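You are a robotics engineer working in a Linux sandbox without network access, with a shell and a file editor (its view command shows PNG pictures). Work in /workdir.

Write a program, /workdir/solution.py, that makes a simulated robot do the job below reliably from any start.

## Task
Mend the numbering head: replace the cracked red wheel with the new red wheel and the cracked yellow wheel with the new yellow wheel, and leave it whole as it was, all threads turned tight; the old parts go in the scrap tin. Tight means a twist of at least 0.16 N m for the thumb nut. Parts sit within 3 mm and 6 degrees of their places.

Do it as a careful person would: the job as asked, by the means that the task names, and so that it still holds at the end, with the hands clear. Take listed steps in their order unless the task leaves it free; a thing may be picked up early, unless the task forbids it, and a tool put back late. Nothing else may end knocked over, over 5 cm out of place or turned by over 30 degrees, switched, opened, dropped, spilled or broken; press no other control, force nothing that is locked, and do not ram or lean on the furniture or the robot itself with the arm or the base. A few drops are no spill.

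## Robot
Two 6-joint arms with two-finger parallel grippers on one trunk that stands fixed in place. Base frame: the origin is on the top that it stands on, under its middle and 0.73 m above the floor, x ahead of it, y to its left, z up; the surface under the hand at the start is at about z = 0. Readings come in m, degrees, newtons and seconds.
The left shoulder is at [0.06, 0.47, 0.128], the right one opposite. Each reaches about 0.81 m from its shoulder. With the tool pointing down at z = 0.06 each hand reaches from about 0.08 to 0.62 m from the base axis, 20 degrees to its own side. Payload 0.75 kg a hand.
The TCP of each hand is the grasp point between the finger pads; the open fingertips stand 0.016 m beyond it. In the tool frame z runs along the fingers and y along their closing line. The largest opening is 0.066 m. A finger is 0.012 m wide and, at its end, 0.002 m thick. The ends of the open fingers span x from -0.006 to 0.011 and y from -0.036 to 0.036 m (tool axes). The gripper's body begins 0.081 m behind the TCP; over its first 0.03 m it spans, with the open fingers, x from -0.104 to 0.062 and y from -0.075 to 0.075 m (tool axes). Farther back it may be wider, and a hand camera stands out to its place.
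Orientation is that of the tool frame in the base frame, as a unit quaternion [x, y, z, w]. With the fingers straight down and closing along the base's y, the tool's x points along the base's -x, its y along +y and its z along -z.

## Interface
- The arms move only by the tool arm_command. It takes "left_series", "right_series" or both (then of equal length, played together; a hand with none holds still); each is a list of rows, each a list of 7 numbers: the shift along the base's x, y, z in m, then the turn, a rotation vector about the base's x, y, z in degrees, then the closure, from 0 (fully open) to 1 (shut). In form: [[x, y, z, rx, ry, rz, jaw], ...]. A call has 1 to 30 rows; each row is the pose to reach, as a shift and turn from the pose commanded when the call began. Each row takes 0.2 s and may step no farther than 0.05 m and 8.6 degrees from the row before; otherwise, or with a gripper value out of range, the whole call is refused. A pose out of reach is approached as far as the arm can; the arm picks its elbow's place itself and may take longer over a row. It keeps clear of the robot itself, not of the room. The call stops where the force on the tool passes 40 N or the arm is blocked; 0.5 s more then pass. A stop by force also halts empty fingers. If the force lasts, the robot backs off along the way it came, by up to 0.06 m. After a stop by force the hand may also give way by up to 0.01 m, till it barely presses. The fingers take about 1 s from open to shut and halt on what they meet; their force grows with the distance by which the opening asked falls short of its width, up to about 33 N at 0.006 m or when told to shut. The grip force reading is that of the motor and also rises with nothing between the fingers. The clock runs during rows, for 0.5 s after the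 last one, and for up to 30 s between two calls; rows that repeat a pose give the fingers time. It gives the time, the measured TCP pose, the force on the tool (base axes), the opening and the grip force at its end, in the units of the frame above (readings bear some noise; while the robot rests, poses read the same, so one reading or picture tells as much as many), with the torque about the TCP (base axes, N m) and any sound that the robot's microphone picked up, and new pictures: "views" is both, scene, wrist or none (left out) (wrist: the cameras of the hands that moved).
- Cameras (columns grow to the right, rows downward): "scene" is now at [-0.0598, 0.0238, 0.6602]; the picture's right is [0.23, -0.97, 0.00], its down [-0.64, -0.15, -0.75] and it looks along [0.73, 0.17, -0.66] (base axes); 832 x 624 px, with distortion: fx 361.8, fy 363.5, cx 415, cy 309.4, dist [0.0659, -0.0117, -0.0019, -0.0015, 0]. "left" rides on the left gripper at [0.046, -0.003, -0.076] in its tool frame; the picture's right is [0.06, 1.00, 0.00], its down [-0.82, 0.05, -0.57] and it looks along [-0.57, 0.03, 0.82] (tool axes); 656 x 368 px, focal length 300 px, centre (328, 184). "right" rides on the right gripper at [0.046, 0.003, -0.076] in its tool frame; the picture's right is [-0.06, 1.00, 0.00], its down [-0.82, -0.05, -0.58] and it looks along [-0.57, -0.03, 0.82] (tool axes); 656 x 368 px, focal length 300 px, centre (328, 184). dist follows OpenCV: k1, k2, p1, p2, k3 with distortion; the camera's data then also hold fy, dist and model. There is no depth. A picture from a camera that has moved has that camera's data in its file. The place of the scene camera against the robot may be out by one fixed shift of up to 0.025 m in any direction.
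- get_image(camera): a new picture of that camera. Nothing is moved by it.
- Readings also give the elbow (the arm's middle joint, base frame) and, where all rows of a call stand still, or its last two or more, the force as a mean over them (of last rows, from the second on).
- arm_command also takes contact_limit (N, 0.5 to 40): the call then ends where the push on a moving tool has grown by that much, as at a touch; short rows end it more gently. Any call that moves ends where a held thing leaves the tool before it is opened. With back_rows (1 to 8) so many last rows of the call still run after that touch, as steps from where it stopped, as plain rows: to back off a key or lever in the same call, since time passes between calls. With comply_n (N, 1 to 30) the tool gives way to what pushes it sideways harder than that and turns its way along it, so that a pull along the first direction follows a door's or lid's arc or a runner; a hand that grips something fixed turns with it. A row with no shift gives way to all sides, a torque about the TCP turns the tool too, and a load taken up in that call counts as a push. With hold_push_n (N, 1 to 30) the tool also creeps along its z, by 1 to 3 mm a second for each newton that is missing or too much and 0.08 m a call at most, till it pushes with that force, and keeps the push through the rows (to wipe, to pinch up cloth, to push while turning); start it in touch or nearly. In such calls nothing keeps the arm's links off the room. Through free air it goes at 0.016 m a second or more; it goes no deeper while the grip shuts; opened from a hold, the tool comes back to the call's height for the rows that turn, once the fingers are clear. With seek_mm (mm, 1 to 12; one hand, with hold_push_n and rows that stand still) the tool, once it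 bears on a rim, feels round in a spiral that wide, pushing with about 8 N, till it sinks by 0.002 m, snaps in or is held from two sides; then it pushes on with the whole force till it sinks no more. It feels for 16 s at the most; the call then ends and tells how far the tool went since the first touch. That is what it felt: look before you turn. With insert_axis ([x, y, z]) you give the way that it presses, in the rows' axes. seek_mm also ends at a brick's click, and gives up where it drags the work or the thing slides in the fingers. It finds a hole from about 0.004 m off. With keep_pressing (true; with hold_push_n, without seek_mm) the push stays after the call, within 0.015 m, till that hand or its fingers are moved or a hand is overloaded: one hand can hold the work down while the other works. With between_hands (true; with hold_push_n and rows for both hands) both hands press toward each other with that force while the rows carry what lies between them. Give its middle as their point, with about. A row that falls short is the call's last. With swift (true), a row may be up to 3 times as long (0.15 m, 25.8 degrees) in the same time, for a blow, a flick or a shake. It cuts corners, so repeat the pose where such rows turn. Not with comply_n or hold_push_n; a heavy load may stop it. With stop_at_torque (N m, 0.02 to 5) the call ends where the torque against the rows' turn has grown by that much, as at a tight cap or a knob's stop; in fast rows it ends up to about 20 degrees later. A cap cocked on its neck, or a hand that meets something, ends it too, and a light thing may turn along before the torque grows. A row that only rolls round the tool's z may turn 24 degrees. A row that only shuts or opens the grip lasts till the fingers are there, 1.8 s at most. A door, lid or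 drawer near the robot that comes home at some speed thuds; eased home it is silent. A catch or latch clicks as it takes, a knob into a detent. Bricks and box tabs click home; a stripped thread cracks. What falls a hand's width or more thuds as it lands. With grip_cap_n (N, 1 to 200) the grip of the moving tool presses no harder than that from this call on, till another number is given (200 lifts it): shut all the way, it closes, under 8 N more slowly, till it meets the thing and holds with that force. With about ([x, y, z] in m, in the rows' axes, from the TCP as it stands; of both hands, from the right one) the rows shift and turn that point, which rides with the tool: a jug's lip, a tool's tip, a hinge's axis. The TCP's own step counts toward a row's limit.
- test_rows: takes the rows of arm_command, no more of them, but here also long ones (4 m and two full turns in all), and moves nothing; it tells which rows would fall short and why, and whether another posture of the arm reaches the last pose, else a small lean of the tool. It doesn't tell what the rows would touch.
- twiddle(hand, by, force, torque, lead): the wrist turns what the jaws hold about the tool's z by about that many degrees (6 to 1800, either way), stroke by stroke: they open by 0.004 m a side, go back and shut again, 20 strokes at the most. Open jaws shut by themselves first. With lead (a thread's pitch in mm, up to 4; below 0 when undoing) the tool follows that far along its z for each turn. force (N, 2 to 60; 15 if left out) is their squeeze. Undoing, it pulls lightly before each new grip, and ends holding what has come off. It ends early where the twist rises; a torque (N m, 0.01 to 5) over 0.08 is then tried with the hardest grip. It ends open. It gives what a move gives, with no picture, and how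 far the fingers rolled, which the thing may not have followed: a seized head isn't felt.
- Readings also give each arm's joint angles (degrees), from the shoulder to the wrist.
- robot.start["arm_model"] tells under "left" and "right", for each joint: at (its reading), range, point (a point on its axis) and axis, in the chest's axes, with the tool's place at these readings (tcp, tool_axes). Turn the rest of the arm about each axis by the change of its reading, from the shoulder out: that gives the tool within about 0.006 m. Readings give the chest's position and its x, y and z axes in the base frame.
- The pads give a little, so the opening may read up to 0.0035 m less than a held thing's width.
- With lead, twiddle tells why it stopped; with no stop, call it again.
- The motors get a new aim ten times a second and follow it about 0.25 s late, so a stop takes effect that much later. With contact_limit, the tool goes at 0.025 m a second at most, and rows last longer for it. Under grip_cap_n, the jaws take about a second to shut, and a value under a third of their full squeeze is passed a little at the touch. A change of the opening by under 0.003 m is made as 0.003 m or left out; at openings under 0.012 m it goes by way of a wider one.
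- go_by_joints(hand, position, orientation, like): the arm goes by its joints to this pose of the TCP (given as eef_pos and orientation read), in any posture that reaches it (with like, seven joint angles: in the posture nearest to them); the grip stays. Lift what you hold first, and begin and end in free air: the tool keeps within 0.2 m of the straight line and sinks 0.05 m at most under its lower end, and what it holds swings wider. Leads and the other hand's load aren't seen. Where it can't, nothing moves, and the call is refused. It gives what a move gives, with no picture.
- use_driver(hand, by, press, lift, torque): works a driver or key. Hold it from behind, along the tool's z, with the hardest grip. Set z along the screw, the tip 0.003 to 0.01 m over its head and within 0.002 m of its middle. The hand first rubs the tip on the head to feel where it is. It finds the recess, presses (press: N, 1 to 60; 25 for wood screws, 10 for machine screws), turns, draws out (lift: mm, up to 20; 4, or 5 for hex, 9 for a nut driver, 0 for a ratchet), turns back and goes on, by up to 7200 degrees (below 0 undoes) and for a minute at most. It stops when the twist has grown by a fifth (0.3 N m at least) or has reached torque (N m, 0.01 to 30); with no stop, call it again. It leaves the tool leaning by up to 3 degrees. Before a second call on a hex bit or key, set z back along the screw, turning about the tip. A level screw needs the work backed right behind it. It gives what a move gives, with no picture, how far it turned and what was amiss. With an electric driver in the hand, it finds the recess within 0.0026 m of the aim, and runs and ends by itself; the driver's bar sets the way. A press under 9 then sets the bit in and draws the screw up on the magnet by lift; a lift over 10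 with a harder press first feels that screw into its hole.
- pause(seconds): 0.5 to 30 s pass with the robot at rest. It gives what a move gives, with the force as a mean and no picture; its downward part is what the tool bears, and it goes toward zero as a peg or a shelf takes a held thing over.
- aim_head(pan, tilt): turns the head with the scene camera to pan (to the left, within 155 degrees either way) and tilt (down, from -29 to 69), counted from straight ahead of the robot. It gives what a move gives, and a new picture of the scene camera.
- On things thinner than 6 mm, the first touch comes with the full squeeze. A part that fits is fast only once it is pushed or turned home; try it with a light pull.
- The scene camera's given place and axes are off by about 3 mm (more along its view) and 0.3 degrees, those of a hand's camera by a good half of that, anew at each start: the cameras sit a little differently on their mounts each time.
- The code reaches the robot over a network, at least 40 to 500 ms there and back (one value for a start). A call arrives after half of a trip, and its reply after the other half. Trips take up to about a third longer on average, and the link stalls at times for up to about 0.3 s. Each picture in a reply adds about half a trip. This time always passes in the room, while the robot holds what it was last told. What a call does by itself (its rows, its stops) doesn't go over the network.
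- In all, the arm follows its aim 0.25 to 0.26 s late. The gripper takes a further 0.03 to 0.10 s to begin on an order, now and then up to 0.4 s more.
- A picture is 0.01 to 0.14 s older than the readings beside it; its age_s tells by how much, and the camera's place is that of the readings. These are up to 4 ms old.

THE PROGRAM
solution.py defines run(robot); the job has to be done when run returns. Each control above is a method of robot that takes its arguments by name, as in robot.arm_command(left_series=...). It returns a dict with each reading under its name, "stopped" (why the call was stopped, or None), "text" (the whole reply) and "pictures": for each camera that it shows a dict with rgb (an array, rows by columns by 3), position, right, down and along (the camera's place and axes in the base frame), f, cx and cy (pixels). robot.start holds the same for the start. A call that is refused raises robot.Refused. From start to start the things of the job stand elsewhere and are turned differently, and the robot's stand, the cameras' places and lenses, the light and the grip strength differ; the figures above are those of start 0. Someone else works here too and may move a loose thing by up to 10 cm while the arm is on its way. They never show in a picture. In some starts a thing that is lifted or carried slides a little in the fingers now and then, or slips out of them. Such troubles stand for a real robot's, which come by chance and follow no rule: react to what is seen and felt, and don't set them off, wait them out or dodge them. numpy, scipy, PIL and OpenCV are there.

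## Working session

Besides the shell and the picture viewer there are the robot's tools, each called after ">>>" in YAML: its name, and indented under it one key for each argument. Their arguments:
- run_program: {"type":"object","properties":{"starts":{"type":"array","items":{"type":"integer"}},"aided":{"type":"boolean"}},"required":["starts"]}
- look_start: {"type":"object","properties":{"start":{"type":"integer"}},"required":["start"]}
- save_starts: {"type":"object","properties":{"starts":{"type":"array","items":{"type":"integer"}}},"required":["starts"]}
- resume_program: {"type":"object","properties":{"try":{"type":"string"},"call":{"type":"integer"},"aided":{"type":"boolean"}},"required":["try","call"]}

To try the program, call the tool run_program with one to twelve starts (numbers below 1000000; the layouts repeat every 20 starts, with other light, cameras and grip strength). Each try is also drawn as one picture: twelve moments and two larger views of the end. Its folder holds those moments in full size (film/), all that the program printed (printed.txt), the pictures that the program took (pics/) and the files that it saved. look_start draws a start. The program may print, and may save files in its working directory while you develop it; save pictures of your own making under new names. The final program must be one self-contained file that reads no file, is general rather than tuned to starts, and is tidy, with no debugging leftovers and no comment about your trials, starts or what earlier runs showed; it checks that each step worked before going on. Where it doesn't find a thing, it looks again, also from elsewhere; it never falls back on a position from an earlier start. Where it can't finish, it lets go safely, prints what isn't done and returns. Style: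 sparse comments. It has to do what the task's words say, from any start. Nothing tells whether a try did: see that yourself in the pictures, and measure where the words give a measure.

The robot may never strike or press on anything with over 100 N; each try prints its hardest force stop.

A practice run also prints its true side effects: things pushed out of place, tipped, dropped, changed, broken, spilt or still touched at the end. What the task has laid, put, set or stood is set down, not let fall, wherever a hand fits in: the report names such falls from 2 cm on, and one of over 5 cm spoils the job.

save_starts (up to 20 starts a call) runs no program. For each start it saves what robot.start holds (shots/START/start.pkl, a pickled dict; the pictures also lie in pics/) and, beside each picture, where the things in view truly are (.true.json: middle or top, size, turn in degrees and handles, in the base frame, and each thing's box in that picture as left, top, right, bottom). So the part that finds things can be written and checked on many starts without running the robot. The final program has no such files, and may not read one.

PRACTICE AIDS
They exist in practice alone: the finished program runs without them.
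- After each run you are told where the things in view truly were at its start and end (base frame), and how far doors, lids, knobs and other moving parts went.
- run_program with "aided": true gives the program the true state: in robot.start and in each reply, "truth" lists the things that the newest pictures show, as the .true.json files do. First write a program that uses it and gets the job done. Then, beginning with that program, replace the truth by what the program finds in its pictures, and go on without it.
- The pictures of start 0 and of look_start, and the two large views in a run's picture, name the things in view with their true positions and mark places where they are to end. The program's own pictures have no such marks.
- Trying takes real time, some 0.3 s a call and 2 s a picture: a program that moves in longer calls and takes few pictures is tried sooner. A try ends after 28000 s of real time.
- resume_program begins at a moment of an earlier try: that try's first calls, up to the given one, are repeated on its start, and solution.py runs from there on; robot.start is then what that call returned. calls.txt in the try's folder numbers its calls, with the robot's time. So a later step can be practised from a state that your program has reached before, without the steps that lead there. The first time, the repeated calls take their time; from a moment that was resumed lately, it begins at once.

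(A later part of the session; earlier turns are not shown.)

```bash
cd /workdir && ls && ls dev && wc -l src/*.py && cat src/a_geom.py
```

```text
dev
pics
runs
shots
solution.py
src
src_016
src_020
src_021
src_029
src_030
src_032
src_033
src_035
src_036
src_040
src_041
src_043
start0
a1.py
a2.py
base0.py
cal.py
cal1.py
col.py
collar.py
crop.py
dbg.py
dr.sh
ed.py
edge.py
final_033.py
final_040.py
final_043.py
fp.py
gl.py
h2.py
hd.py
hyp.py
kin0.py
lg.py
lib.py
lint.py
ln.py
log.py
merit.py
mk.sh
mont.py
nutmap.py
ov.sh
plot.py
ps.py
rect.py
reg.py
rim.py
rim2.py
sk.py
sl.py
strip.py
t1.py
t101.py
t2.py
t3.py
t35.py
t36.py
t37.py
t_col.py
t_fp.py
t_perch.py
tr.py
un.py
un2.py
v1.py
vs.py
x1.py
x2.py
x3.py
x_101.py
x_135.py
x_blk.py
x_drop.py
x_flip.py
x_nut.py
x_rim.py
yaw.py
zs.py
  158 src/a_geom.py
  162 src/b_vision.py
  206 src/c_hand.py
  385 src/d_bench.py
  793 src/e_job.py
   64 src/z_log.py
 1768 total
"""Mends the numbering head: strips it, scraps the cracked wheels and builds it up with the new ones."""
import math
from collections import Counter
from functools import cached_property

import cv2
import numpy as np
from scipy.optimize import least_squares
from scipy.spatial import ConvexHull
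from scipy.spatial.transform import Rotation

MM = 0.001
DOWN = np.diag([-1.0, 1.0, -1.0])


class Trouble(Exception):
    """A step did not work out; the job puts things straight and tries it again."""


# Poses are 4 x 4 matrices, angles are in degrees.

def rot(v):
    return Rotation.from_rotvec(v, degrees=True).as_matrix()


def rotvec(R):
    return Rotation.from_matrix(R[:3, :3]).as_rotvec(degrees=True)


def pose(p=(0, 0, 0), R=None):
    T = np.eye(4)
    T[:3, 3] = p
    if R is not None:
        T[:3, :3] = R[:3, :3]
    return T


def inv(T):
    return pose(-T[:3, :3].T @ T[:3, 3], T[:3, :3].T)


def apply(T, X):
    return np.asarray(X, float) @ T[:3, :3].T + T[:3, 3]


def yawed(a, p=(0, 0, 0)):
    return pose(p, rot([0, 0, a]))


def down(yaw, p=(0, 0, 0)):
    return yawed(yaw, p) @ pose(R=DOWN)


def up(d):
    return pose([0, 0, d])


def wrap(a, period=360):
    return (a + period / 2) % period - period / 2


def heading(T):
    return math.degrees(math.atan2(T[1, 0] - T[0, 1], T[0, 0] + T[1, 1]))


def facing(T):
    return math.degrees(math.atan2(T[1, 2], T[0, 2]))


def lean(T):
    return math.degrees(math.acos(min(1.0, abs(T[2, 2]))))


def swing(H):
    """How far a part in the tool's frame is turned from flat about the fingers' closing line."""
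    return math.degrees(math.atan2(-H[0, 2], -H[2, 2]))


def levelled(T, pivot=(0, 0, 0)):
    return yawed(heading(T), apply(T, pivot)) @ pose(-np.asarray(pivot))


def apart(A, B):
    return float(np.linalg.norm(A[:2, 3] - B[:2, 3]))


def circle(r, z, n=24, x=0.0, phase=0.0):
    a = np.radians(phase + np.arange(n) * 360 / n)
    return np.c_[x + r * np.cos(a), r * np.sin(a), np.full(n, z)]


class Solid:
    """A convex body, given by its corners in mm."""

    def __init__(self, points):
        self.points = P = np.asarray(points, float) * MM
        hull = ConvexHull(P)
        self.planes = np.unique(hull.equations.round(9), axis=0)
        rows = []
        for i, tri in enumerate(hull.simplices):
            for k, j in enumerate(hull.neighbors[i]):
                n1, n2 = hull.equations[i, :3], hull.equations[j, :3]
                if j > i and n1 @ n2 < 0.9999:
                    a, b = np.delete(tri, k)
                    rows.append([P[a], P[b], n1, n2])
        self.a, self.b, self.n1, self.n2 = np.array(rows).transpose(1, 0, 2)
        self.sharp = (self.n1 * self.n2).sum(1) < math.cos(math.radians(50))

    def edges(self, eye):
        f1 = (self.n1 * (eye - self.a)).sum(1) > 0
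        f2 = (self.n2 * (eye - self.a)).sum(1) > 0
        seen = (f1 != f2) | (f1 & self.sharp)
        return self.a[seen], self.b[seen]

    def hides(self, X, eye):
        n, d = self.planes[:, :3], self.planes[:, 3] + 0.05 * MM
        u, v = X @ n.T + d, (eye - X) @ n.T
        t = -u / np.where(np.abs(v) < 1e-12, 1e-12, v)
        return np.where(v < 0, t, 0).max(1).clip(0) < np.where(v >= 0, t, 1).min(1)


def lathe(profile, n=24, x=0.0, phase=0.0):
    return Solid(np.vstack([circle(r, z, n, x, phase) for r, z in profile]))


def disc(r, z, x=0.0):
    return Solid(np.vstack([circle(r, z, 20, x), [[x, 0, z - 0.05]]]))


def box(x0, x1, y, z0, z1, r=0.0):
    bevel = r * np.array([(1, 0, 0), (0, 1, 0), (0, 0, 1), (.71, .71, 0), (.71, 0, .71), (0, .71, .71)])
    corner = np.array([x1 - x0, 2 * y, z1 - z0]) / 2 - r + bevel
    points = np.vstack([corner * [i, j, k] for i in (-1, 1) for j in (-1, 1) for k in (-1, 1)])
    return Solid(np.unique(points, axis=0) + [(x0 + x1) / 2, 0, (z0 + z1) / 2])


# The head's design in mm, z along the shaft and x toward the guide pin. Its scale is measured.

PITCH = 14.0
SHAFT_TOP = 107.1
FRAME = [box(-58.9, 58.9, 42.3, 0, 20, 2), box(-23.6, 40.1, 23, 20, 30),
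         lathe([(3.06, 30), (3.06, 97.9), (1.75, 100.2)], 12, x=31.1),
         lathe([(4, 30), (4, 105), (3, SHAFT_TOP)], 12)]
BLOCK = FRAME[0].points.max(0)


def wheel(z=0.0):
    return [lathe([(22, z), (22, z + 11.55)], 10, phase=18),
            lathe([(10.14, z + 11.55), (10.14, z + 13.6)]), disc(4.1, z + 13.7)]


def plate(z=0.0):
    return [box(-23.6, 40.1, 23, z, z + 10), disc(4.5, z + 10.1), disc(3.6, z + 10.1, 31.1)]


def nut(z=0.0):
    return [lathe([(13.44, z + 4.3), (13.44, z + 15), (13, z + 16)]),
            lathe([(8, z), (8, z + 4.3)]), disc(3.9, z + 16.1)]
```

```bash
cd /workdir && cat src/e_job.py
```

```text
CRUISE = 0.165
THREAD_TOP = 102.5
STROKE = 156
PUSH = 7
TIGHT = 0.16
PATIENCE = 6


class Job(Bench):
    def __init__(self, robot):
        super().__init__()
        self.robot = robot
        self.hands = [Hand(robot, side) for side in ('left', 'right')]
        self.worker = self.doubt = self.trouble = None
        self.offset = np.zeros(3)
        self.shunned, self.foiled = [], []
        self.surveyed = self.inspected = self.tight = False

    # Moving about

    def cruise(self):
        return CRUISE + (0.01 if self.head is None else self.head[2, 3])

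    def park(self, hand):
        if not hand.parked:
            hand.rise(self.cruise())
            hand.go(down(np.clip(hand.twist(hand.T), -120, 120), [0.28, hand.shoulder[1], 0.27]))
            hand.parked = True

    def set_out(self, hand):
        hand.parked = False
        hand.rise(self.cruise())
        if not hand.anchored:
            hand.anchor()
        if not hand.calibrated and hand.part is None:
            hand.calibrate()

    def travel(self, hand, goal):
        """Takes a hand to above the goal, clear of the head, with the other hand out of its way."""
        for other in self.hands:
            if other is not hand:
                self.park(other)
        hand.parked = False
        goal = pose([*goal[:2, 3], max(self.cruise(), goal[2, 3])], goal)
        if apart(goal, hand.T) > 0.01 or abs(hand.twist(goal) - hand.twist(hand.T)) > 10:
            self.set_out(hand)
            hand.go(goal)

    def glance(self, hand, goal):
        """A picture of what lies under the goal, taken from the side so that the held part does not hide it."""
        hand.rise(self.cruise())
        self.travel(hand, min((goal @ pose([0, y, 0]) for y in (-0.09, 0.09)),
                              key=lambda T: abs(hand.lack(T) + 0.15) + (abs(hand.twist(T)) > 165)))
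        return self.see_held(hand)

    def easiest(self, hand, tools, opening, without=None):
        """Of some poses for the tool, the number of the one with room that needs least roll, and its room."""
        rooms = self.clearance(np.array([apply(hand.within_reach(T), gripper(opening)) for T in tools]), without)
        twists = np.array([hand.twist(T) for T in tools])
        rooms[np.abs(twists) > 160] = -1
        for bad in self.foiled:
            alike = np.array([apart(T, bad) < 0.02 and abs(T[:3, 1] @ bad[:3, 1]) > 0.9 for T in tools])
            rooms[alike] = np.minimum(rooms[alike], rooms[alike].clip(max=0.01) / 5 - 0.003)
        best = int(np.argmax(rooms.clip(max=0.02) - 1e-6 * np.abs(twists - hand.twist(hand.T))))
        return best, rooms[best]

    def reacher(self, hand, W, slack=0.005):
        """The hand itself if it reaches a place, else the one that comes nearest."""
        tool = down(0, W[:3, 3] + [0, 0, 0.02])
        return hand if hand.lack(tool) < slack else min(self.hands, key=lambda other: other.lack(tool))

    # Looking

    def overviews(self):
        """Scene pictures from several aims of the head, with both arms out of the way."""
        for pan, tilt in ((0, 55), (20, 48), (-20, 60)):
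            for hand in self.hands:
                self.park(hand)
            view = View(self.robot.aim_head(pan=pan, tilt=tilt)['pictures']['scene'])
            view.T = pose(self.offset) @ view.T
            keep(view, name='scene')
            yield view

    def spot_head(self, view):
        level = self.board if self.head is None else self.on_board(self.board[:2, 3], heading(self.board))
        score, W = search(view, self.head_solids(), level, self.s, 0.25, range(0, 360, 9),
                          handicap=lambda points: self.beyond(points) > 0)[0]
        trace(view, 'head', self.head_solids(), W, self.s, score)
        if score > 0.33:
            self.head = W
        return score > 0.33

    def note_head(self, view, fits, trust):
        """Takes the best of some fits as the head's pose, and its axis as upright."""
        hand = self.worker
        W, q = max(fits, key=quality)
        trace(view, 'head', self.head_solids(5), W, self.s, q)
        if q < 0.55:
            raise Trouble('the head is not where it was')
        seen = inv(view.T) @ W
        hand.level(W[:3, 2], trust)
        view.T = hand.T @ hand.mount
        self.head = levelled(view.T @ seen, [0, 0, 0.1 * self.s])
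        log('    head', show(self.head), 'skew', rotvec(hand.skew))
        return view

    def catch_head(self):
        """Measures the head while the tilt of the hand's readings is still unknown."""
        view, solids = self.worker.look(), self.head_solids()
        tilts = [pose(R=rot([x, y, 0])) for x, y in ((0, 0), (3, 0), (-3, 0), (0, 3), (0, -3))]
        starts = [search(view, solids, self.head @ tilt, self.s, 0.06, range(-12, 13, 4))[0][1] for tilt in tilts]
        return self.note_head(view, [fit(view, solids, start, self.s, (0.02, 6), (12, 8, 4, 2), [0, 0, 0.1 * self.s])
                                     for start in starts], 1.0)

    def track_head(self, view, radius, unsure=0):
        """Fits of the head near its last place, with up to so many of its topmost parts left out."""
        turns = np.arange(-round(radius / 0.01), round(radius / 0.01) + 1) * 2.5
        for count in range(max(len(self.stack[:5]) - unsure, 0), len(self.stack[:5]) + 1):
            solids = self.head_solids(count)
            for start in self.head, search(view, solids, self.head, self.s, radius, turns)[0][1]:
                yield fit(view, solids, start, self.s, (0.005, 1.5), (8, 4, 2), [0, 0, 0.1 * self.s])

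    def see_head(self, radius=0.008, unsure=0):
        view = self.worker.look()
        return self.note_head(view, self.track_head(view, radius, unsure), 0.3 if unsure else 0.7)

    def find_head(self, see):
        """Brings the empty hand over the head to see it; failing that, looks for it from afar first."""
        hand, views = self.worker, self.overviews()
        while True:
            hand.spread(SPAN)
            hand.rise(self.cruise())
            self.travel(hand, down(hand.bearing(self.head) + 20, self.head[:3, 3]))
            try:
                return see()
            except Trouble:
                if not any(self.spot_head(view) for view in views):
                    raise

    def survey(self):
        if not any(self.find_board(view) and self.spot_head(view) for view in self.overviews()):
            raise Trouble('the head is not in sight')
        coarse = self.head
        self.gauge()
        self.offset = self.offset + self.head[:3, 3] - coarse[:3, 3]
        self.board = pose(self.head[:3, 3] - coarse[:3, 3]) @ self.board
        for view in self.overviews():
            for part in (self.red, self.yellow):
                part.at = next(iter(self.places(view, part, self.on_board(self.board[:2, 3]), 0.5)), part.at)
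            if self.find_tin(view) and self.red.at is not None and self.yellow.at is not None:
                self.surveyed = True
                return
        raise Trouble('the tin or a new wheel is not in sight')

    def gauge(self):
        """Measures the head's scale from two pictures half a turn of the wrist apart."""
        def ray(view):
            return view.T[:3, 3], self.on_shaft(100)[:3, 3] - view.T[:3, 3]

        hand = self.worker = min(self.hands, key=lambda hand: hand.lack(down(0, self.on_shaft(160)[:3, 3])))
        self.find_head(self.catch_head)
        hand.settle(down(hand.bearing(self.head) + 20, self.on_shaft(160)[:3, 3]), 0.004, 0.008, 2, tries=2)
        a, u = ray(self.see_head())
        hand.roll(-180)
        b, v = ray(self.catch_head())
        factor = (b - a) @ (u - v) / ((u - v) @ (u - v))
        log('GAUGE', self.s * factor, (a + factor * u - b - factor * v) / MM)
        if not 0.85 < self.s * factor < 1.1:
            raise Trouble('the size of the head could not be measured')
        self.s *= factor
        self.head[:3, 3] = b + factor * v - [0, 0, 0.1 * self.s]

    def guesses(self, part):
        """Where to look for a loose part: where it was, where the scene camera sees its like, all over the board."""
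        last = next(W for W in (part.at, part.near, self.head) if W is not None)
        yield last
        for W in self.places(next(self.overviews()), part, self.on_board(self.board[:2, 3]), 0.5):
            if W[0, 3] > 0.08 and all(apart(W, pose(hand.shoulder)) > 0.14 for hand in self.hands):
                yield W
        yield from sorted((self.on_board(p) for p in self.board_points(0.05, 0.14)), key=lambda W: apart(W, last))

    def locate(self, hand, part):
        """Searches until a hand's camera has a loose part; returns that hand."""
        for guess in self.guesses(part):
            for _ in range(2):
                finder = self.reacher(hand, guess)
                yaw = finder.bearing(guess) + np.clip(finder.twist(finder.T), -150, 150)
                height = self.cruise() + 0.08 * (self.astray(guess[:3, 3]) > 0.02)
                finder.spread(SPAN)
                finder.rise(height)
                self.travel(finder, down(yaw, [*guess[:2, 3], height]) @ pose([0.025, 0, 0]))
                view = finder.look()
                W = self.recognise(view, part, self.on_board(guess[:2, 3]), 0.12)
                if W is None:
                    break
                if apart(W, guess) < 0.03:
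                    part.seen_at(W, self.lacks_hub(view, part, W))
                    return finder
                guess = W
        part.near, part.on_edge, self.doubt = None, not part.on_edge, part
        raise Trouble(f'the {part.name} is nowhere to be seen')

    def sight(self, hand, part):
        """Measures a part once more from close by."""
        if part in self.stack:
            if not self.see_on_shaft(self.see_head(), part, [part.level]):
                raise Trouble(f'the {part.name} is not on the shaft')
            return
        view = hand.look()
        start = part.at if lean(part.at) > LEANS else levelled(part.at)
        starts = start, search(view, part.solids, start, self.s, 0.012)[0][1]
        W, q = self.refine(view, part, starts, tilt=6 if lean(part.at) > LEANS else 2)
        trace(view, part.name, part.solids, W, self.s, q)
        if q < 0.5 or not self.coloured(view, part, W):
            raise Trouble(f'the {part.name} is not where it was')
        twin = {self.red: self.old_red, self.yellow: self.old_yellow}.get(part)
        if twin and not part.on_edge and is_cracked(view, W, self.s):
            twin.at, twin.scrapped, part.at, part.oriented = W, False, None, False
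            raise Trouble(f'the {twin.name} lies in place of the {part.name}')
        part.seen_at(W, self.lacks_hub(view, part, W) or self.shows_collar(view, part, W))

    def orient(self, hand, part):
        """Reads the digits on a wheel's rim from a slant."""
        tools = [down(a, part.at[:3, 3] + [0, 0, 0.075]) @ pose([0.09, 0, 0]) for a in range(0, 360, 30)]
        tools = [T for T in tools if self.beyond(T[:3, 3]) < 0.01] or tools
        for _ in range(min(3, len(tools))):
            tool = tools.pop(self.easiest(hand, tools, SPAN + 0.02)[0])
            self.travel(hand, tool)
            hand.go(tool)
            view = hand.look()
            start = search(view, part.solids, levelled(part.at), self.s, 0.02)[0][1]
            W, q = fit(view, part.solids, start, self.s, (0.01, (2, 2, 1)), (6, 3, 2))
            W, match, lead = read_digits(view, W, self.s)
            trace(view, part.name, part.solids, W, self.s, q)
            log('  digits', match, lead)
            if q < 0.5:
                raise Trouble(f'the {part.name} is not where it was')
            if match > 0.55 and lead > 0.08:
                part.at = part.at @ yawed(36 * round(wrap(heading(W) - heading(part.at)) / 36))
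                part.oriented = True
                return
        raise Trouble(f'the digits of the {part.name} cannot be read')

    def see_tin(self, view):
        """Measures the tin in a hand's picture; if it is not there, looks for it from afar and returns False."""
        solids = tin(*self.tin_size)
        score, W = search(view, solids, self.tin, 1, 0.025, range(-6, 7, 2))[0]
        W, q = fit(view, solids, W, 1, ((0.01, 0.01, 0.004), (1.5, 1.5, 3)))
        trace(view, 'tin', solids, W, 1, q)
        log('  tin score', score)
        if q + score > 1.0:
            self.tin = self.on_board(W[:2, 3], heading(W))
        elif not any(self.find_tin(view) for view in self.overviews()):
            raise Trouble('the tin is not in sight')
        return q + score > 1.0

    def see_held(self, hand):
        """Measures how the part sits in the fingers; returns the picture with the part blanked out."""
        view, part = hand.look(), hand.part
        pivot = [0, 0, 0.01]
        slid = [pose([x, 0, z]) @ hand.taken for x, z in ((0, 0), (0.004, 0), (-0.004, 0), (0, 0.004))]
        W, q = max((fit(view, part.solids, hand.T @ H, self.s, (0.004, (0.2, 0.2, 3)), (10, 5, 3), pivot)
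                    for H in slid), key=quality)
        swung = [hand.T @ pose([0, 0, 0.01], rot([0, a, 0])) @ up(-0.01) @ inv(hand.T) @ W for a in (-14, 0, 14)]
        loose, better = max((fit(view, part.solids, start, self.s, (0.005, 10), (12, 6, 3), pivot) for start in swung),
                            key=quality)
        log('  held', show(pose(R=DOWN) @ inv(hand.T) @ W), 'loose q%.2f' % better, show(pose(R=DOWN) @ inv(hand.T) @ loose))
        if better > q + 0.04 and lean(inv(W) @ loose) > 3:
            W, q = loose, better
        trace(view, 'held ' + part.name, part.solids, W, self.s, q)
        if q > 0.45:
            hand.hold = inv(hand.T) @ W
        self.blank(view, part.solids, W)
        return view

    # Taking and putting down

    def grasp(self, hand, part, grip):
        """Comes down on a part, looking on the way, and shuts the fingers on it."""
        log('== grasp', part.name, hand.side, show(grip))
        hand.spread(part.opening(self.s))
        self.travel(hand, self.place(part) @ grip)
        self.foiled.append(self.place(part) @ grip)
        if part in self.stack:
            self.sight(hand, part)
        for height, tol in ((0.05, 0.008), (0.018, 0.003)):
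            if hand.T[2, 3] > (self.place(part) @ grip)[2, 3] + 1.5 * height:
                hand.settle(up(height) @ self.place(part) @ grip, tol, 0.3 * height, 3, tries=3)
                self.sight(hand, part)
        hand.settle(up(0.001) @ self.place(part) @ grip, ztol=0.0015, short=0.0045 * (part not in self.stack))
        self.clasp(hand, part, part.at if part.at is not None and lean(part.at) > LEANS else self.place(part), grip)

    def clasp(self, hand, part, W, grip):
        hand.shut(40 if part is self.nut else 28)
        if abs(hand.width - part.width * MM * self.s) > 0.0035:
            raise Trouble(f'the fingers missed the {part.name}')
        seen = inv(hand.T) @ W
        swung = rot([0, swing(seen) - swing(inv(grip)), 0])
        hand.hold = hand.taken = pose(seen[:3, 3] * [1, 0, 1], swung @ grip[:3, :3].T)
< truncated lines 302-472 >
...  break
        self.travel(hand, tool)
        self.lower(hand, tool, spot[2], hand.width + 0.016)
        self.shunned.clear()
        part.oriented &= lean(part.at) < LEANS or part.shape is not wheel
        part.at = levelled(part.at) if lean(part.at) < 45 else self.on_board(spot)

    def bare(self, view, spot):
        points = spot + np.vstack([circle(r, 0.005, round(r * 3000)) for r in np.arange(0.003, 0.035, 0.002)])
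        uv = view.pixels(points[self.beyond(points) < -0.03])
        edges = np.linalg.norm(sample(view.grain, uv), axis=1) * view.is_free(uv) > 0.55
        keep(view, name='bare', uv=uv[view.is_free(uv)][::5], q=edges.mean())
        log('  bare', view.n, edges.mean(), view.is_free(uv).mean())
        return edges.mean() < 0.03

    def lower(self, hand, tool, floor, opening):
        """Lowers the held part at the tool's place until it touches the floor, and lets go.

        Each failure widens what passes for the floor, so that the hand gets rid of the part in the end."""
        part, slack = hand.part, 0.008 + 0.008 * hand.balks
        hand.balks += 1
        corners = np.vstack([solid.points for solid in part.solids]) * self.s
        tool = hand.within_reach(tool)
        tool = up(floor - apply(tool @ hand.hold, corners)[:, 2].min()) @ tool
        if hand.T[2, 3] > tool[2, 3] + slack + 0.052:
            hand.settle(up(slack + 0.032) @ tool, 0.005, 0.02, 4, tries=2)
        hand.settle(up(slack + 0.004) @ tool, 0.003, 0.005, 2, tries=3)
        for _ in range(4):
            if hand.shift([0, 0, -0.03], step=0.004, contact_limit=5) and hand.T[2, 3] < tool[2, 3] + slack:
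                break
        else:
            raise Trouble(f'something is in the way of the {part.name}')
        log('  down', (hand.T[2, 3] - tool[2, 3]) / MM, show(hand.T @ hand.hold))
        part.at = hand.T @ hand.hold
        hand.release(opening)
        self.doubt = None
        hand.rise(hand.T[2, 3] + 0.04)

    # The steps of the job

    def strip(self, part):
        self.take_off(part)
        self.inspected = False
        taker = self.reacher(self.worker, self.berth(part), 0.02) if part.cracked else self.worker
        if not part.cracked or taker is not self.worker:
            self.put_aside(self.worker, taker)

    def berth(self, part):
        """The place for a cracked wheel: the far end of the tin, or midway in the room that the other one leaves."""
        end = self.tin_size[0] * MM / 2
        for other in self.parts:
            if other is not part and other.at is not None and self.in_tin(other.at):
                x = (inv(self.tin) @ other.at)[0, 3]
                return self.tin @ pose([(x - math.copysign(end + 0.015, x)) / 2, 0, 0])
        ends = [self.tin @ pose([side * (end - 0.037), 0, 0]) for side in (-1, 1)]
        return max(ends, key=lambda W: apart(W, self.head))

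    def scrap(self, part):
        hand = self.worker if self.worker.part is part else self.reacher(self.worker, self.berth(part), 0.02)
        if hand.part is not part:
            self.get(hand, part)
        if hand.part is part:
            log('== scrap', part.name)
            self.lay_in_tin(hand)
            hand.rise(self.cruise())
            view = hand.look()
            W = self.recognise(view, part, part.at, 0.03)
            if W is None or not self.see_tin(view) or not self.in_tin(W):
                raise Trouble(f'the {part.name} does not lie in the tin')
            part.at = W
            tell(part.name, 'scrap tin')
        part.scrapped = True

    def lay_in_tin(self, hand):
        part = hand.part
        for _ in range(3):
            tools = [self.berth(part) @ down(a, [0, 0, 0.025]) for a in (0, 180)]
            yaw = 180 * self.easiest(hand, tools, hand.width + 0.008)[0]
            if self.see_tin(self.glance(hand, self.tin @ down(yaw) @ pose([0.065, 0, 0]))):
                break
        else:
            raise Trouble('the tin is not where it was')
        self.travel(hand, self.berth(part) @ down(yaw))
        hand.settle(self.berth(part) @ down(yaw, [0, 0, 0.07]), 0.004, 0.01, 3, tries=3)
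        view, solids = self.see_held(hand), tin(*self.tin_size)
        W, q = max((fit(view, solids, self.tin @ pose([0, y, z]), 1, ((0.001, 0.004, 0.004), (1, 1, 2)), (8, 4))
                    for y in np.arange(-0.009, 0.01, 0.003) for z in (-0.005, 0, 0.005)), key=quality)
        trace(view, 'tin', solids, W, 1, q)
        if q < 0.4:
            raise Trouble('the tin is not where it was')
        self.tin = self.on_board(W[:2, 3], heading(W))
        hand.settle(self.berth(part) @ down(yaw, [0, 0, 0.052]), 0.002, 0.005, 2, tries=3)
        self.lower(hand, self.berth(part) @ down(yaw, [0, 0, 0.025]), self.tin[2, 3] + 0.004, hand.width + 0.008)

    def mount(self, part):
        hand = self.worker
        self.get(hand, part)
        self.bring_over_shaft()
        self.slide_down(part.seat)
        hand.release(part.opening(self.s))
        hand.rise(hand.T[2, 3] + 0.035)
        seen = self.see_on_shaft(self.see_head(), part, [part.seat])
        tell(part.name, 'service block')
        if not seen or not part.seated:
            raise Trouble(f'the {part.name} does not sit right')
        self.doubt = None

    def bring_over_shaft(self):
        hand, part = self.worker, self.worker.part
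        log('== bring', part.name)
        self.doubt = part
        view = self.glance(hand, self.on_shaft(SHAFT_TOP) @ inv(hand.hold))
        W, q = max(self.track_head(view, 0.012), key=quality)
        trace(view, 'head', self.head_solids(), W, self.s, q)
        if q < 0.55 or apart(W @ up(0.1), self.head) > 0.013:
            raise Trouble('the head is not where it was')
        self.travel(hand, self.on_shaft(SHAFT_TOP) @ inv(hand.hold))
        hand.settle(self.on_shaft(SHAFT_TOP + 20) @ inv(hand.hold), 0.002, 0.005, 1, tries=3)
        self.see_held(hand)
        if lean(hand.hold) > 12 or np.linalg.norm((hand.hold - hand.taken)[:3, 3]) > 0.006:
            raise Trouble(f'the {part.name} has slid in the fingers')
        self.hover()

    def hover(self):
        self.worker.settle(self.on_shaft(SHAFT_TOP + 6) @ inv(self.worker.hold), 0.0008, 0.0025, 1, tries=3)

    def slide_down(self, seat):
        """Puts the held part on the shaft. One that holds fast above its seat is left there."""
        part = self.worker.part
        if not self.feel_down(seat) and self.draw(step=0.004):
            raise Trouble(f'the {part.name} does not go down the shaft')
        self.stack.append(part)
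        part.level, part.turn = seat, 0.0

    def feel_down(self, seat):
        """Lowers the held part, feeling for the way where it catches; True once it is down or holds fast."""
        hand, spirals = self.worker, [3, 3, 4.5, 4.5, 6]
        for _ in range(36):
            d, w = hand.off(self.on_shaft(seat) @ inv(hand.hold))
            steer = 0.6 * (self.height() > SHAFT_TOP)
            step = 0.004 if self.height() > 92 else 0.014
            hand.shift([*steer * d[:2], -np.clip(0.002 - d[2], 0.002, step)], w / 2, step=0.006)
            log('  rel', show(inv(self.head) @ hand.T @ hand.hold), 'level', self.height(), 'seat', seat)
            if self.height() < seat + 2.2 and hand.force[2] > 4.5 or self.height() < seat - 4:
                return True
            if hand.force[2] > 6:
                if not spirals:
                    break
                caught = self.height()
                hand.shift(rest=3, hold_push_n=6, seek_mm=spirals.pop(0))
                if self.height() > max(caught - 1.5, SHAFT_TOP - 4) and apart(hand.T @ hand.hold, self.head) > 0.0035:
                    if not self.draw(step=0.004):
                        return True
                    self.hover()
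        return False

    def nut_yaw(self, twist):
        return self.worker.bearing(self.head) + twist - heading(self.head)

    def grip_nut(self, twist):
        """Takes the nut with the wrist wound up, and bears down so that the loose block stays put."""
        self.doubt = self.nut
        self.worker.rise(self.cruise())
        self.grasp(self.worker, self.nut, self.nut.grip(self.nut_yaw(twist), self.s))
        self.worker.shift(rest=7, hold_push_n=PUSH)

    def turn_nut(self, twist, **options):
        return self.worker.roll(twist - self.worker.twist(self.worker.T), hold_push_n=PUSH, **options)

    def unscrew(self):
        hand, loose = self.worker, 0
        for _ in range(18):
            self.grip_nut(-STROKE)
            high = self.nut.level > THREAD_TOP - 2
            if high and not loose and self.draw(step=0.004):
                return
            if not loose:
                before = hand.read
                self.turn_nut(45 - STROKE)
                loose = int(abs(hand.torque[2]) < 0.14 and apart(before, hand.read) < 0.003)
            if loose:
                self.turn_nut(STROKE)
                loose += 1
                if (high or loose > 6) and self.draw(step=0.004):
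                    return
            hand.release(self.nut.opening(self.s))
        raise Trouble('the thumb nut does not come off')

    def screw_on(self):
        hand, part = self.worker, self.nut
        if part not in self.stack:
            self.get(hand, part)
            turn = yawed(heading(inv(hand.hold)[:3, :3] @ DOWN) - self.nut_yaw(STROKE - 15))
            hand.hold, hand.taken = hand.hold @ turn, hand.taken @ turn
            self.bring_over_shaft()
            self.slide_down(THREAD_TOP)
        log('== screw')
        for _ in range(14):
            if hand.part is None:
                self.grip_nut(STROKE)
            near = part.level < part.seat + 5
            tight = self.turn_nut(-STROKE, turn=6 if near else 23, stop_at_torque=0.12) and near and self.tighten()
            hand.release(part.opening(self.s))
            if tight:
                break
        else:
            raise Trouble('the thumb nut does not get tight')
        hand.rise(hand.T[2, 3] + 0.03)
        self.sight(hand, part)
        tell(part.name, 'service block')
        self.tight, self.doubt = True, None

    def tighten(self):
        """Turns the nut on in small steps; True if it then bears well over the twist that is asked."""
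        hand, twists = self.worker, [0.0]
        while np.mean(twists[-2:]) < 1.8 * TIGHT and len(twists) < 12 and hand.twist(hand.T) > -169:
            hand.roll(-2, rest=1, hold_push_n=PUSH)
            twists.append(hand.torque[2])
        return np.mean(twists[-2:]) > 1.55 * TIGHT

    def empty_hands(self):
        for hand in sorted(self.hands, key=lambda hand: hand.part is not None):
            part = hand.part
            if part is not None and part not in self.stack:
                hand.part = None
                hand.shift(rest=1)
                if hand.width > hand.full - 0.008:
                    hand.part, doubt = part, self.doubt
                    self.put_aside(hand, hand)
                    self.doubt = doubt
                    continue
                part.lost_at(self.on_board(hand.T[:2, 3]))
            if not hand.parked:
                hand.release(max(hand.width, hand.full + 0.012))
                hand.rise(self.cruise())

    def recover(self):
        """Leaves both hands empty and clear, and finds out what became of the part that was being handled."""
        self.empty_hands()
        if self.doubt is not None:
            self.inspect()

    def inspect(self):
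        """Measures the head anew and looks which parts are on its shaft."""
        if self.doubt and self.doubt not in self.stack:
            self.stack.append(self.doubt)
            self.doubt.level = self.doubt.seat
        view = self.find_head(lambda: self.see_head(0.05, unsure=2))
        for part in self.stack[:-3:-1]:
            if self.see_on_shaft(view, part, np.arange(part.seat, SHAFT_TOP + 1, 4)):
                part.at = part.near = None
                break
            self.stack.pop()
            part.oriented &= part.at is not None or part.shape is not wheel
            if part is self.doubt and self.unperch(view, part):
                break
        self.inspected, self.doubt = True, None

    def unperch(self, view, part):
        """Lays a part aside if it has fallen onto the head."""
        hand, W = self.worker, self.perch(view, part)
        if W is not None:
            part.lost_at(W)
            part.seen_at(W, False)
            self.grasp(hand, part, self.any_grip(hand, part)[0])
            self.put_aside(hand, hand)
        return W is not None

    def steps(self):
        """What remains to be done, from how things stand now."""
        wanted = [self.white, self.red, self.blue, self.yellow, self.plate, self.nut]
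        right = 0
        while right < len(self.stack) and self.stack[right] is wanted[right] and wanted[right].seated:
            right += 1
        steps = [('find the things', self.survey)] * (not self.surveyed)
        lost = [part for part in self.parts if part.near is not None]
        steps += [(f'find the {part.name}', self.locate, self.worker, part) for part in lost]
        loose = [part for part in self.parts if part.cracked and not part.scrapped and part not in self.stack]
        for part in loose + self.stack[right:][::-1]:
            steps += [(f'take off the {part.name}', self.strip, part)] * (part in self.stack)
            steps += [(f'scrap the {part.name}', self.scrap, part)] * part.cracked
        steps += [('check the stripped head', self.inspect)] * (not self.inspected)
        steps += [(f'put on the {part.name}', self.mount, part) for part in wanted[right:-1]]
        return steps + [('tighten the thumb nut', self.screw_on)] * (not self.tight)

    def attempt(self, step, *args):
        """Does a step or, if the last one failed, puts things straight instead; True if that worked."""
        try:
            if self.trouble:
                self.recover()
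                self.trouble = None
            else:
                step(*args)
        except (Trouble, self.robot.Refused) as trouble:
            self.trouble = trouble
            log('TROUBLE', trouble)
            budget()
        return not self.trouble

    def run(self):
        failures = Counter()
        while self.steps():
            name, *step = self.steps()[0]
            log('=====', name)
            failures[name] += not self.attempt(*step)
            if failures[name] > PATIENCE:
                print(f'Stopped, as {self.trouble}. Not done: ' + ', '.join(step[0] for step in self.steps()) + '.')
                break
        for _ in range(PATIENCE):
            self.doubt = self.trouble = None
            if self.attempt(self.withdraw):
                return
        print(f'The hands are not clear, as {self.trouble}.')

    def withdraw(self):
        self.empty_hands()
        for hand in self.hands:
            self.park(hand)


def run(robot):
    Job(robot).run()
```

```bash
cd /workdir && sed -n 296,476p src/e_job.py
```

```text
        hand.shut(40 if part is self.nut else 28)
        if abs(hand.width - part.width * MM * self.s) > 0.0035:
            raise Trouble(f'the fingers missed the {part.name}')
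        seen = inv(hand.T) @ W
        swung = rot([0, swing(seen) - swing(inv(grip)), 0])
        hand.hold = hand.taken = pose(seen[:3, 3] * [1, 0, 1], swung @ grip[:3, :3].T)
        hand.part, hand.full, part.at, part.on_edge = part, hand.width, None, False
        self.foiled.clear()
        log('  taken', show(pose(R=DOWN) @ hand.hold))

    def fitting(self, part):
        """The grips with which the fingers pass the guide pin and the wrist has room."""
        grips = [part.grip(yaw, self.s) for yaw in ((162, -162, 18, -18) if part.shape is wheel else part.yaws)]
        return [grip for grip in grips if abs(self.worker.twist(self.head @ grip)) < 150]

    def height(self):
        """The level of the worker's part, in design mm."""
        return ((self.worker.T @ self.worker.hold)[2, 3] - self.head[2, 3]) / MM / self.s

    def draw(self, level=SHAFT_TOP + 8, step=0.008):
        """Draws the held part up the shaft, too gently to lift the block; False if it holds fast."""
        hand, start = self.worker, self.height()
        line = hand.read[:2, 3].copy()
        for _ in range(30):
            if self.height() > level:
                return True
            hand.shift([*(line - hand.read[:2, 3]) / 3, step if self.height() < start + 7 else 0.014])
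            if self.height() > SHAFT_TOP + 8 and hand.part in self.stack:
                self.stack.remove(hand.part)
            if hand.force[2] < -6.5:
                hand.shift([0, 0, -step])
                break
        return False

    def take_off(self, part):
        """Lifts a part a little, rocks it so that the one below does not cling to it, and draws it off."""
        if part is self.nut:
            return self.unscrew()
        hand, self.doubt = self.worker, part
        grip = min(self.fitting(part), key=lambda T: abs(hand.twist(self.head @ T) - hand.twist(hand.T)))
        self.grasp(hand, part, grip)
        part.oriented = part.seated or part.shape is not wheel
        if self.draw(self.height() + 3, 0.006):
            hand.wobble(4)
        if not self.draw():
            raise Trouble(f'the {part.name} sticks on the shaft')

    def get(self, hand, part):
        """Brings a loose part into the hand, by way of a free spot where it cannot be gripped as needed."""
        for _ in range(4):
            finder = self.locate(hand, part)
            if part.cracked and self.in_tin(part.at):
                return
            grip = self.working_grip(hand, part) if finder is hand else None
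            makeshift, room = self.any_grip(finder, part)
            if room < 0 and self.nudge(finder, part):
                continue
            if room < -0.004:
                raise Trouble(f'there is no room to grip the {part.name}')
            self.grasp(finder, part, makeshift if grip is None else grip)
            if part.overturned:
                finder = self.turn_over(finder)
            elif grip is not None:
                return
            self.put_aside(finder, hand)
        raise Trouble(f'the {part.name} cannot be gripped as needed')

    def working_grip(self, hand, part):
        """A grip in which the part can go straight to its place, or None."""
        if lean(part.at) > LEANS or part.overturned:
            return None
        if not part.cracked:
            if hand.lack(self.place(part) @ part.grip(0, self.s)) > 0.005:
                return None
            if not part.oriented:
                self.orient(hand, part)
        grip, room = self.best_grip(hand, part, part.grips(self.s) if part.cracked else self.fitting(part))
        return grip if room > 0.006 else None

    def any_grip(self, hand, part):
        """A grip, upright unless a slanted one has clearly more room, and that room."""
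        def choice(pitch):
            slope = (inv(self.place(part)) @ part.at)[:3, 2]
            across = sorted(part.grips(self.s, pitch), key=lambda grip: abs(grip[:3, 1] @ slope))
            return self.best_grip(hand, part, across[:2] if lean(part.at) > LEANS else across)

        if part.on_edge and part.shape is plate:
            return None, -1
        upright, slanted = choice(0), max(choice(-20), choice(20), key=quality)
        return slanted if upright[1] < min(slanted[1] - 0.0005, 0.001) else upright

    def best_grip(self, hand, part, grips):
        best, room = self.easiest(hand, [self.place(part) @ grip for grip in grips], part.opening(self.s), part)
        log('  grip', show(grips[best])[3:], 'room', room)
        return grips[best], room

    def nudge(self, hand, part):
        """Pushes a part into the open with the shut fingers, which tips a standing one over; False if it cannot."""
        def rooms(way, tool):
            path = np.outer((0, 0.04, 0.08), way[:3, 0])[:, None]
            fingers = self.clearance(apply(hand.within_reach(tool), gripper(0)) + path, part).min()
            return min(fingers, 0.01), self.room(corners + 0.7 * path[1:], part).clip(max=0.04).mean() / 3

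        corners = apply(part.at, part.solids[0].points * self.s)
        middle = corners.mean(0)
        height = TIP + max(middle[2] - self.head[2, 3] - 0.004, 0) + 0.009 * part.on_edge
        pushes = []
        for a in range(0, 360, 180 if part.on_edge else 15):
            way = self.on_board(middle, facing(part.at) + a)
            back = apply(inv(way), corners)[:, 0].min() - 0.025
            tools = [way @ down(yaw, [back, 0, height]) for yaw in range(0, 360, 90)]
            pushes += [(way, tool) for tool in tools if abs(hand.twist(tool)) < 150]
        way, tool = max(pushes, key=lambda push: sum(rooms(*push)))
        log('== nudge', part.name, show(part.at), show(way), show(tool), rooms(way, tool))
        if rooms(way, tool)[0] < 0.004:
            return False
        self.travel(hand, tool)
        hand.shut(10)
        hand.settle(up(0.045) @ tool, 0.003, 0.005, 3, tries=3)
        part.lost_at(way @ pose([0.045, 0, 0]))
        hand.shift([0, 0, tool[2, 3] - hand.T[2, 3]], step=0.005, contact_limit=5)
        hand.shift(0.08 * way[:3, 0], step=0.005, contact_limit=7)
        return True

    def turn_over(self, giver):
        """Passes the held part to the other hand, fingertips to fingertips; returns that hand."""
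        part, taker = giver.part, next(hand for hand in self.hands if hand is not giver)
        log('== turn over', part.name)
        part.oriented = part.shape is not wheel
        taker.spread(SPAN)
        for hand, gap in ((giver, 0.02), (taker, 0.13)):
            side = np.sign(hand.shoulder[1])
            self.set_out(hand)
            hand.go(down(36, [0.21, side * gap, 0.28]))
            hand.shift(w=[-90 * side, 0, 0])
        W = giver.T @ giver.hold @ part.over
        grip = min(part.grips(self.s), key=lambda T: np.linalg.norm(taker.off(W @ T)[1]))
        for gap in (0.05, 0.03, 0.018, 0):
            view = taker.look()
            view.T = inv(W) @ view.T
            start = search(view, part.solids, pose(), self.s, 0.01 + gap, (-12, 0, 12))[0][1]
            seen, q = self.refine(view, part, [start], tilt=6)
            trace(view, part.name, part.solids, seen, self.s, q)
            if q < 0.5:
                raise Trouble(f'the {part.name} is not seen in the {giver.side} hand')
            W = W @ seen @ yawed(wrap(heading(seen), part.period) - heading(seen))
            log('  rel', show(inv(W) @ taker.T), show(grip))
            taker.shift(*taker.off(W @ up(gap) @ grip), step=0.01)
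        taker.settle(W @ grip, 0.002, 0.0015, 3)
        log('  rel', show(inv(W) @ taker.T), show(grip))
        self.clasp(taker, part, W, grip)
        giver.release(SPAN)
        return taker

    def put_aside(self, hand, taker):
        """Lays the held part on bare baize, within reach of the hand that will take it next."""
        part = hand.part
        log('== put aside', part.name)
        spots = self.board_points(0.04, 0.01)
        spots[:, 2] = self.head[2, 3]
        space = np.vstack([circle(0.015, 0.005, 4), circle(0.036, 0.005, 16), circle(0.065, 0.1, 24)])
        room = self.clearance(spots[:, None] + space)
        lack = {h: np.array([h.lack(down(0, p + [0, 0, 0.03])) for p in spots]) for h in self.hands}
        score = room.clip(max=0.035) + 10 * room.clip(max=0) - 0.03 * np.linalg.norm(spots - self.head[:3, 3], axis=1)
        for h in hand, taker:
            score -= np.interp(lack[h], (-0.53, -0.33, -0.06, -0.005, 0.5), (0.2, 0, 0, 0.005, 1))
        if hand is taker:
            score -= 0.3 * (0.06 - np.maximum(*lack.values())).clip(0)
        righting = pose(R=rot([0, -np.clip(swing(hand.hold), -38, 38) * (lean(hand.hold) > 35), 0]))
        for _ in range(5):
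            tried = sum(np.linalg.norm(spots - bad, axis=1) < 0.04 for bad in self.shunned[-5:])
            spot = spots[np.argmax(score - tried)]
            self.shunned.append(spot)
            tools = [down(a, spot + [0, 0, 0.02]) @ righting for a in range(0, 360, 15)]
            tool = tools[self.easiest(hand, tools, part.opening(self.s))[0]]
            if self.bare(self.glance(hand, tool), spot):
                break
        self.travel(hand, tool)
        self.lower(hand, tool, spot[2], hand.width + 0.016)
        self.shunned.clear()
        part.oriented &= lean(part.at) < LEANS or part.shape is not wheel
```

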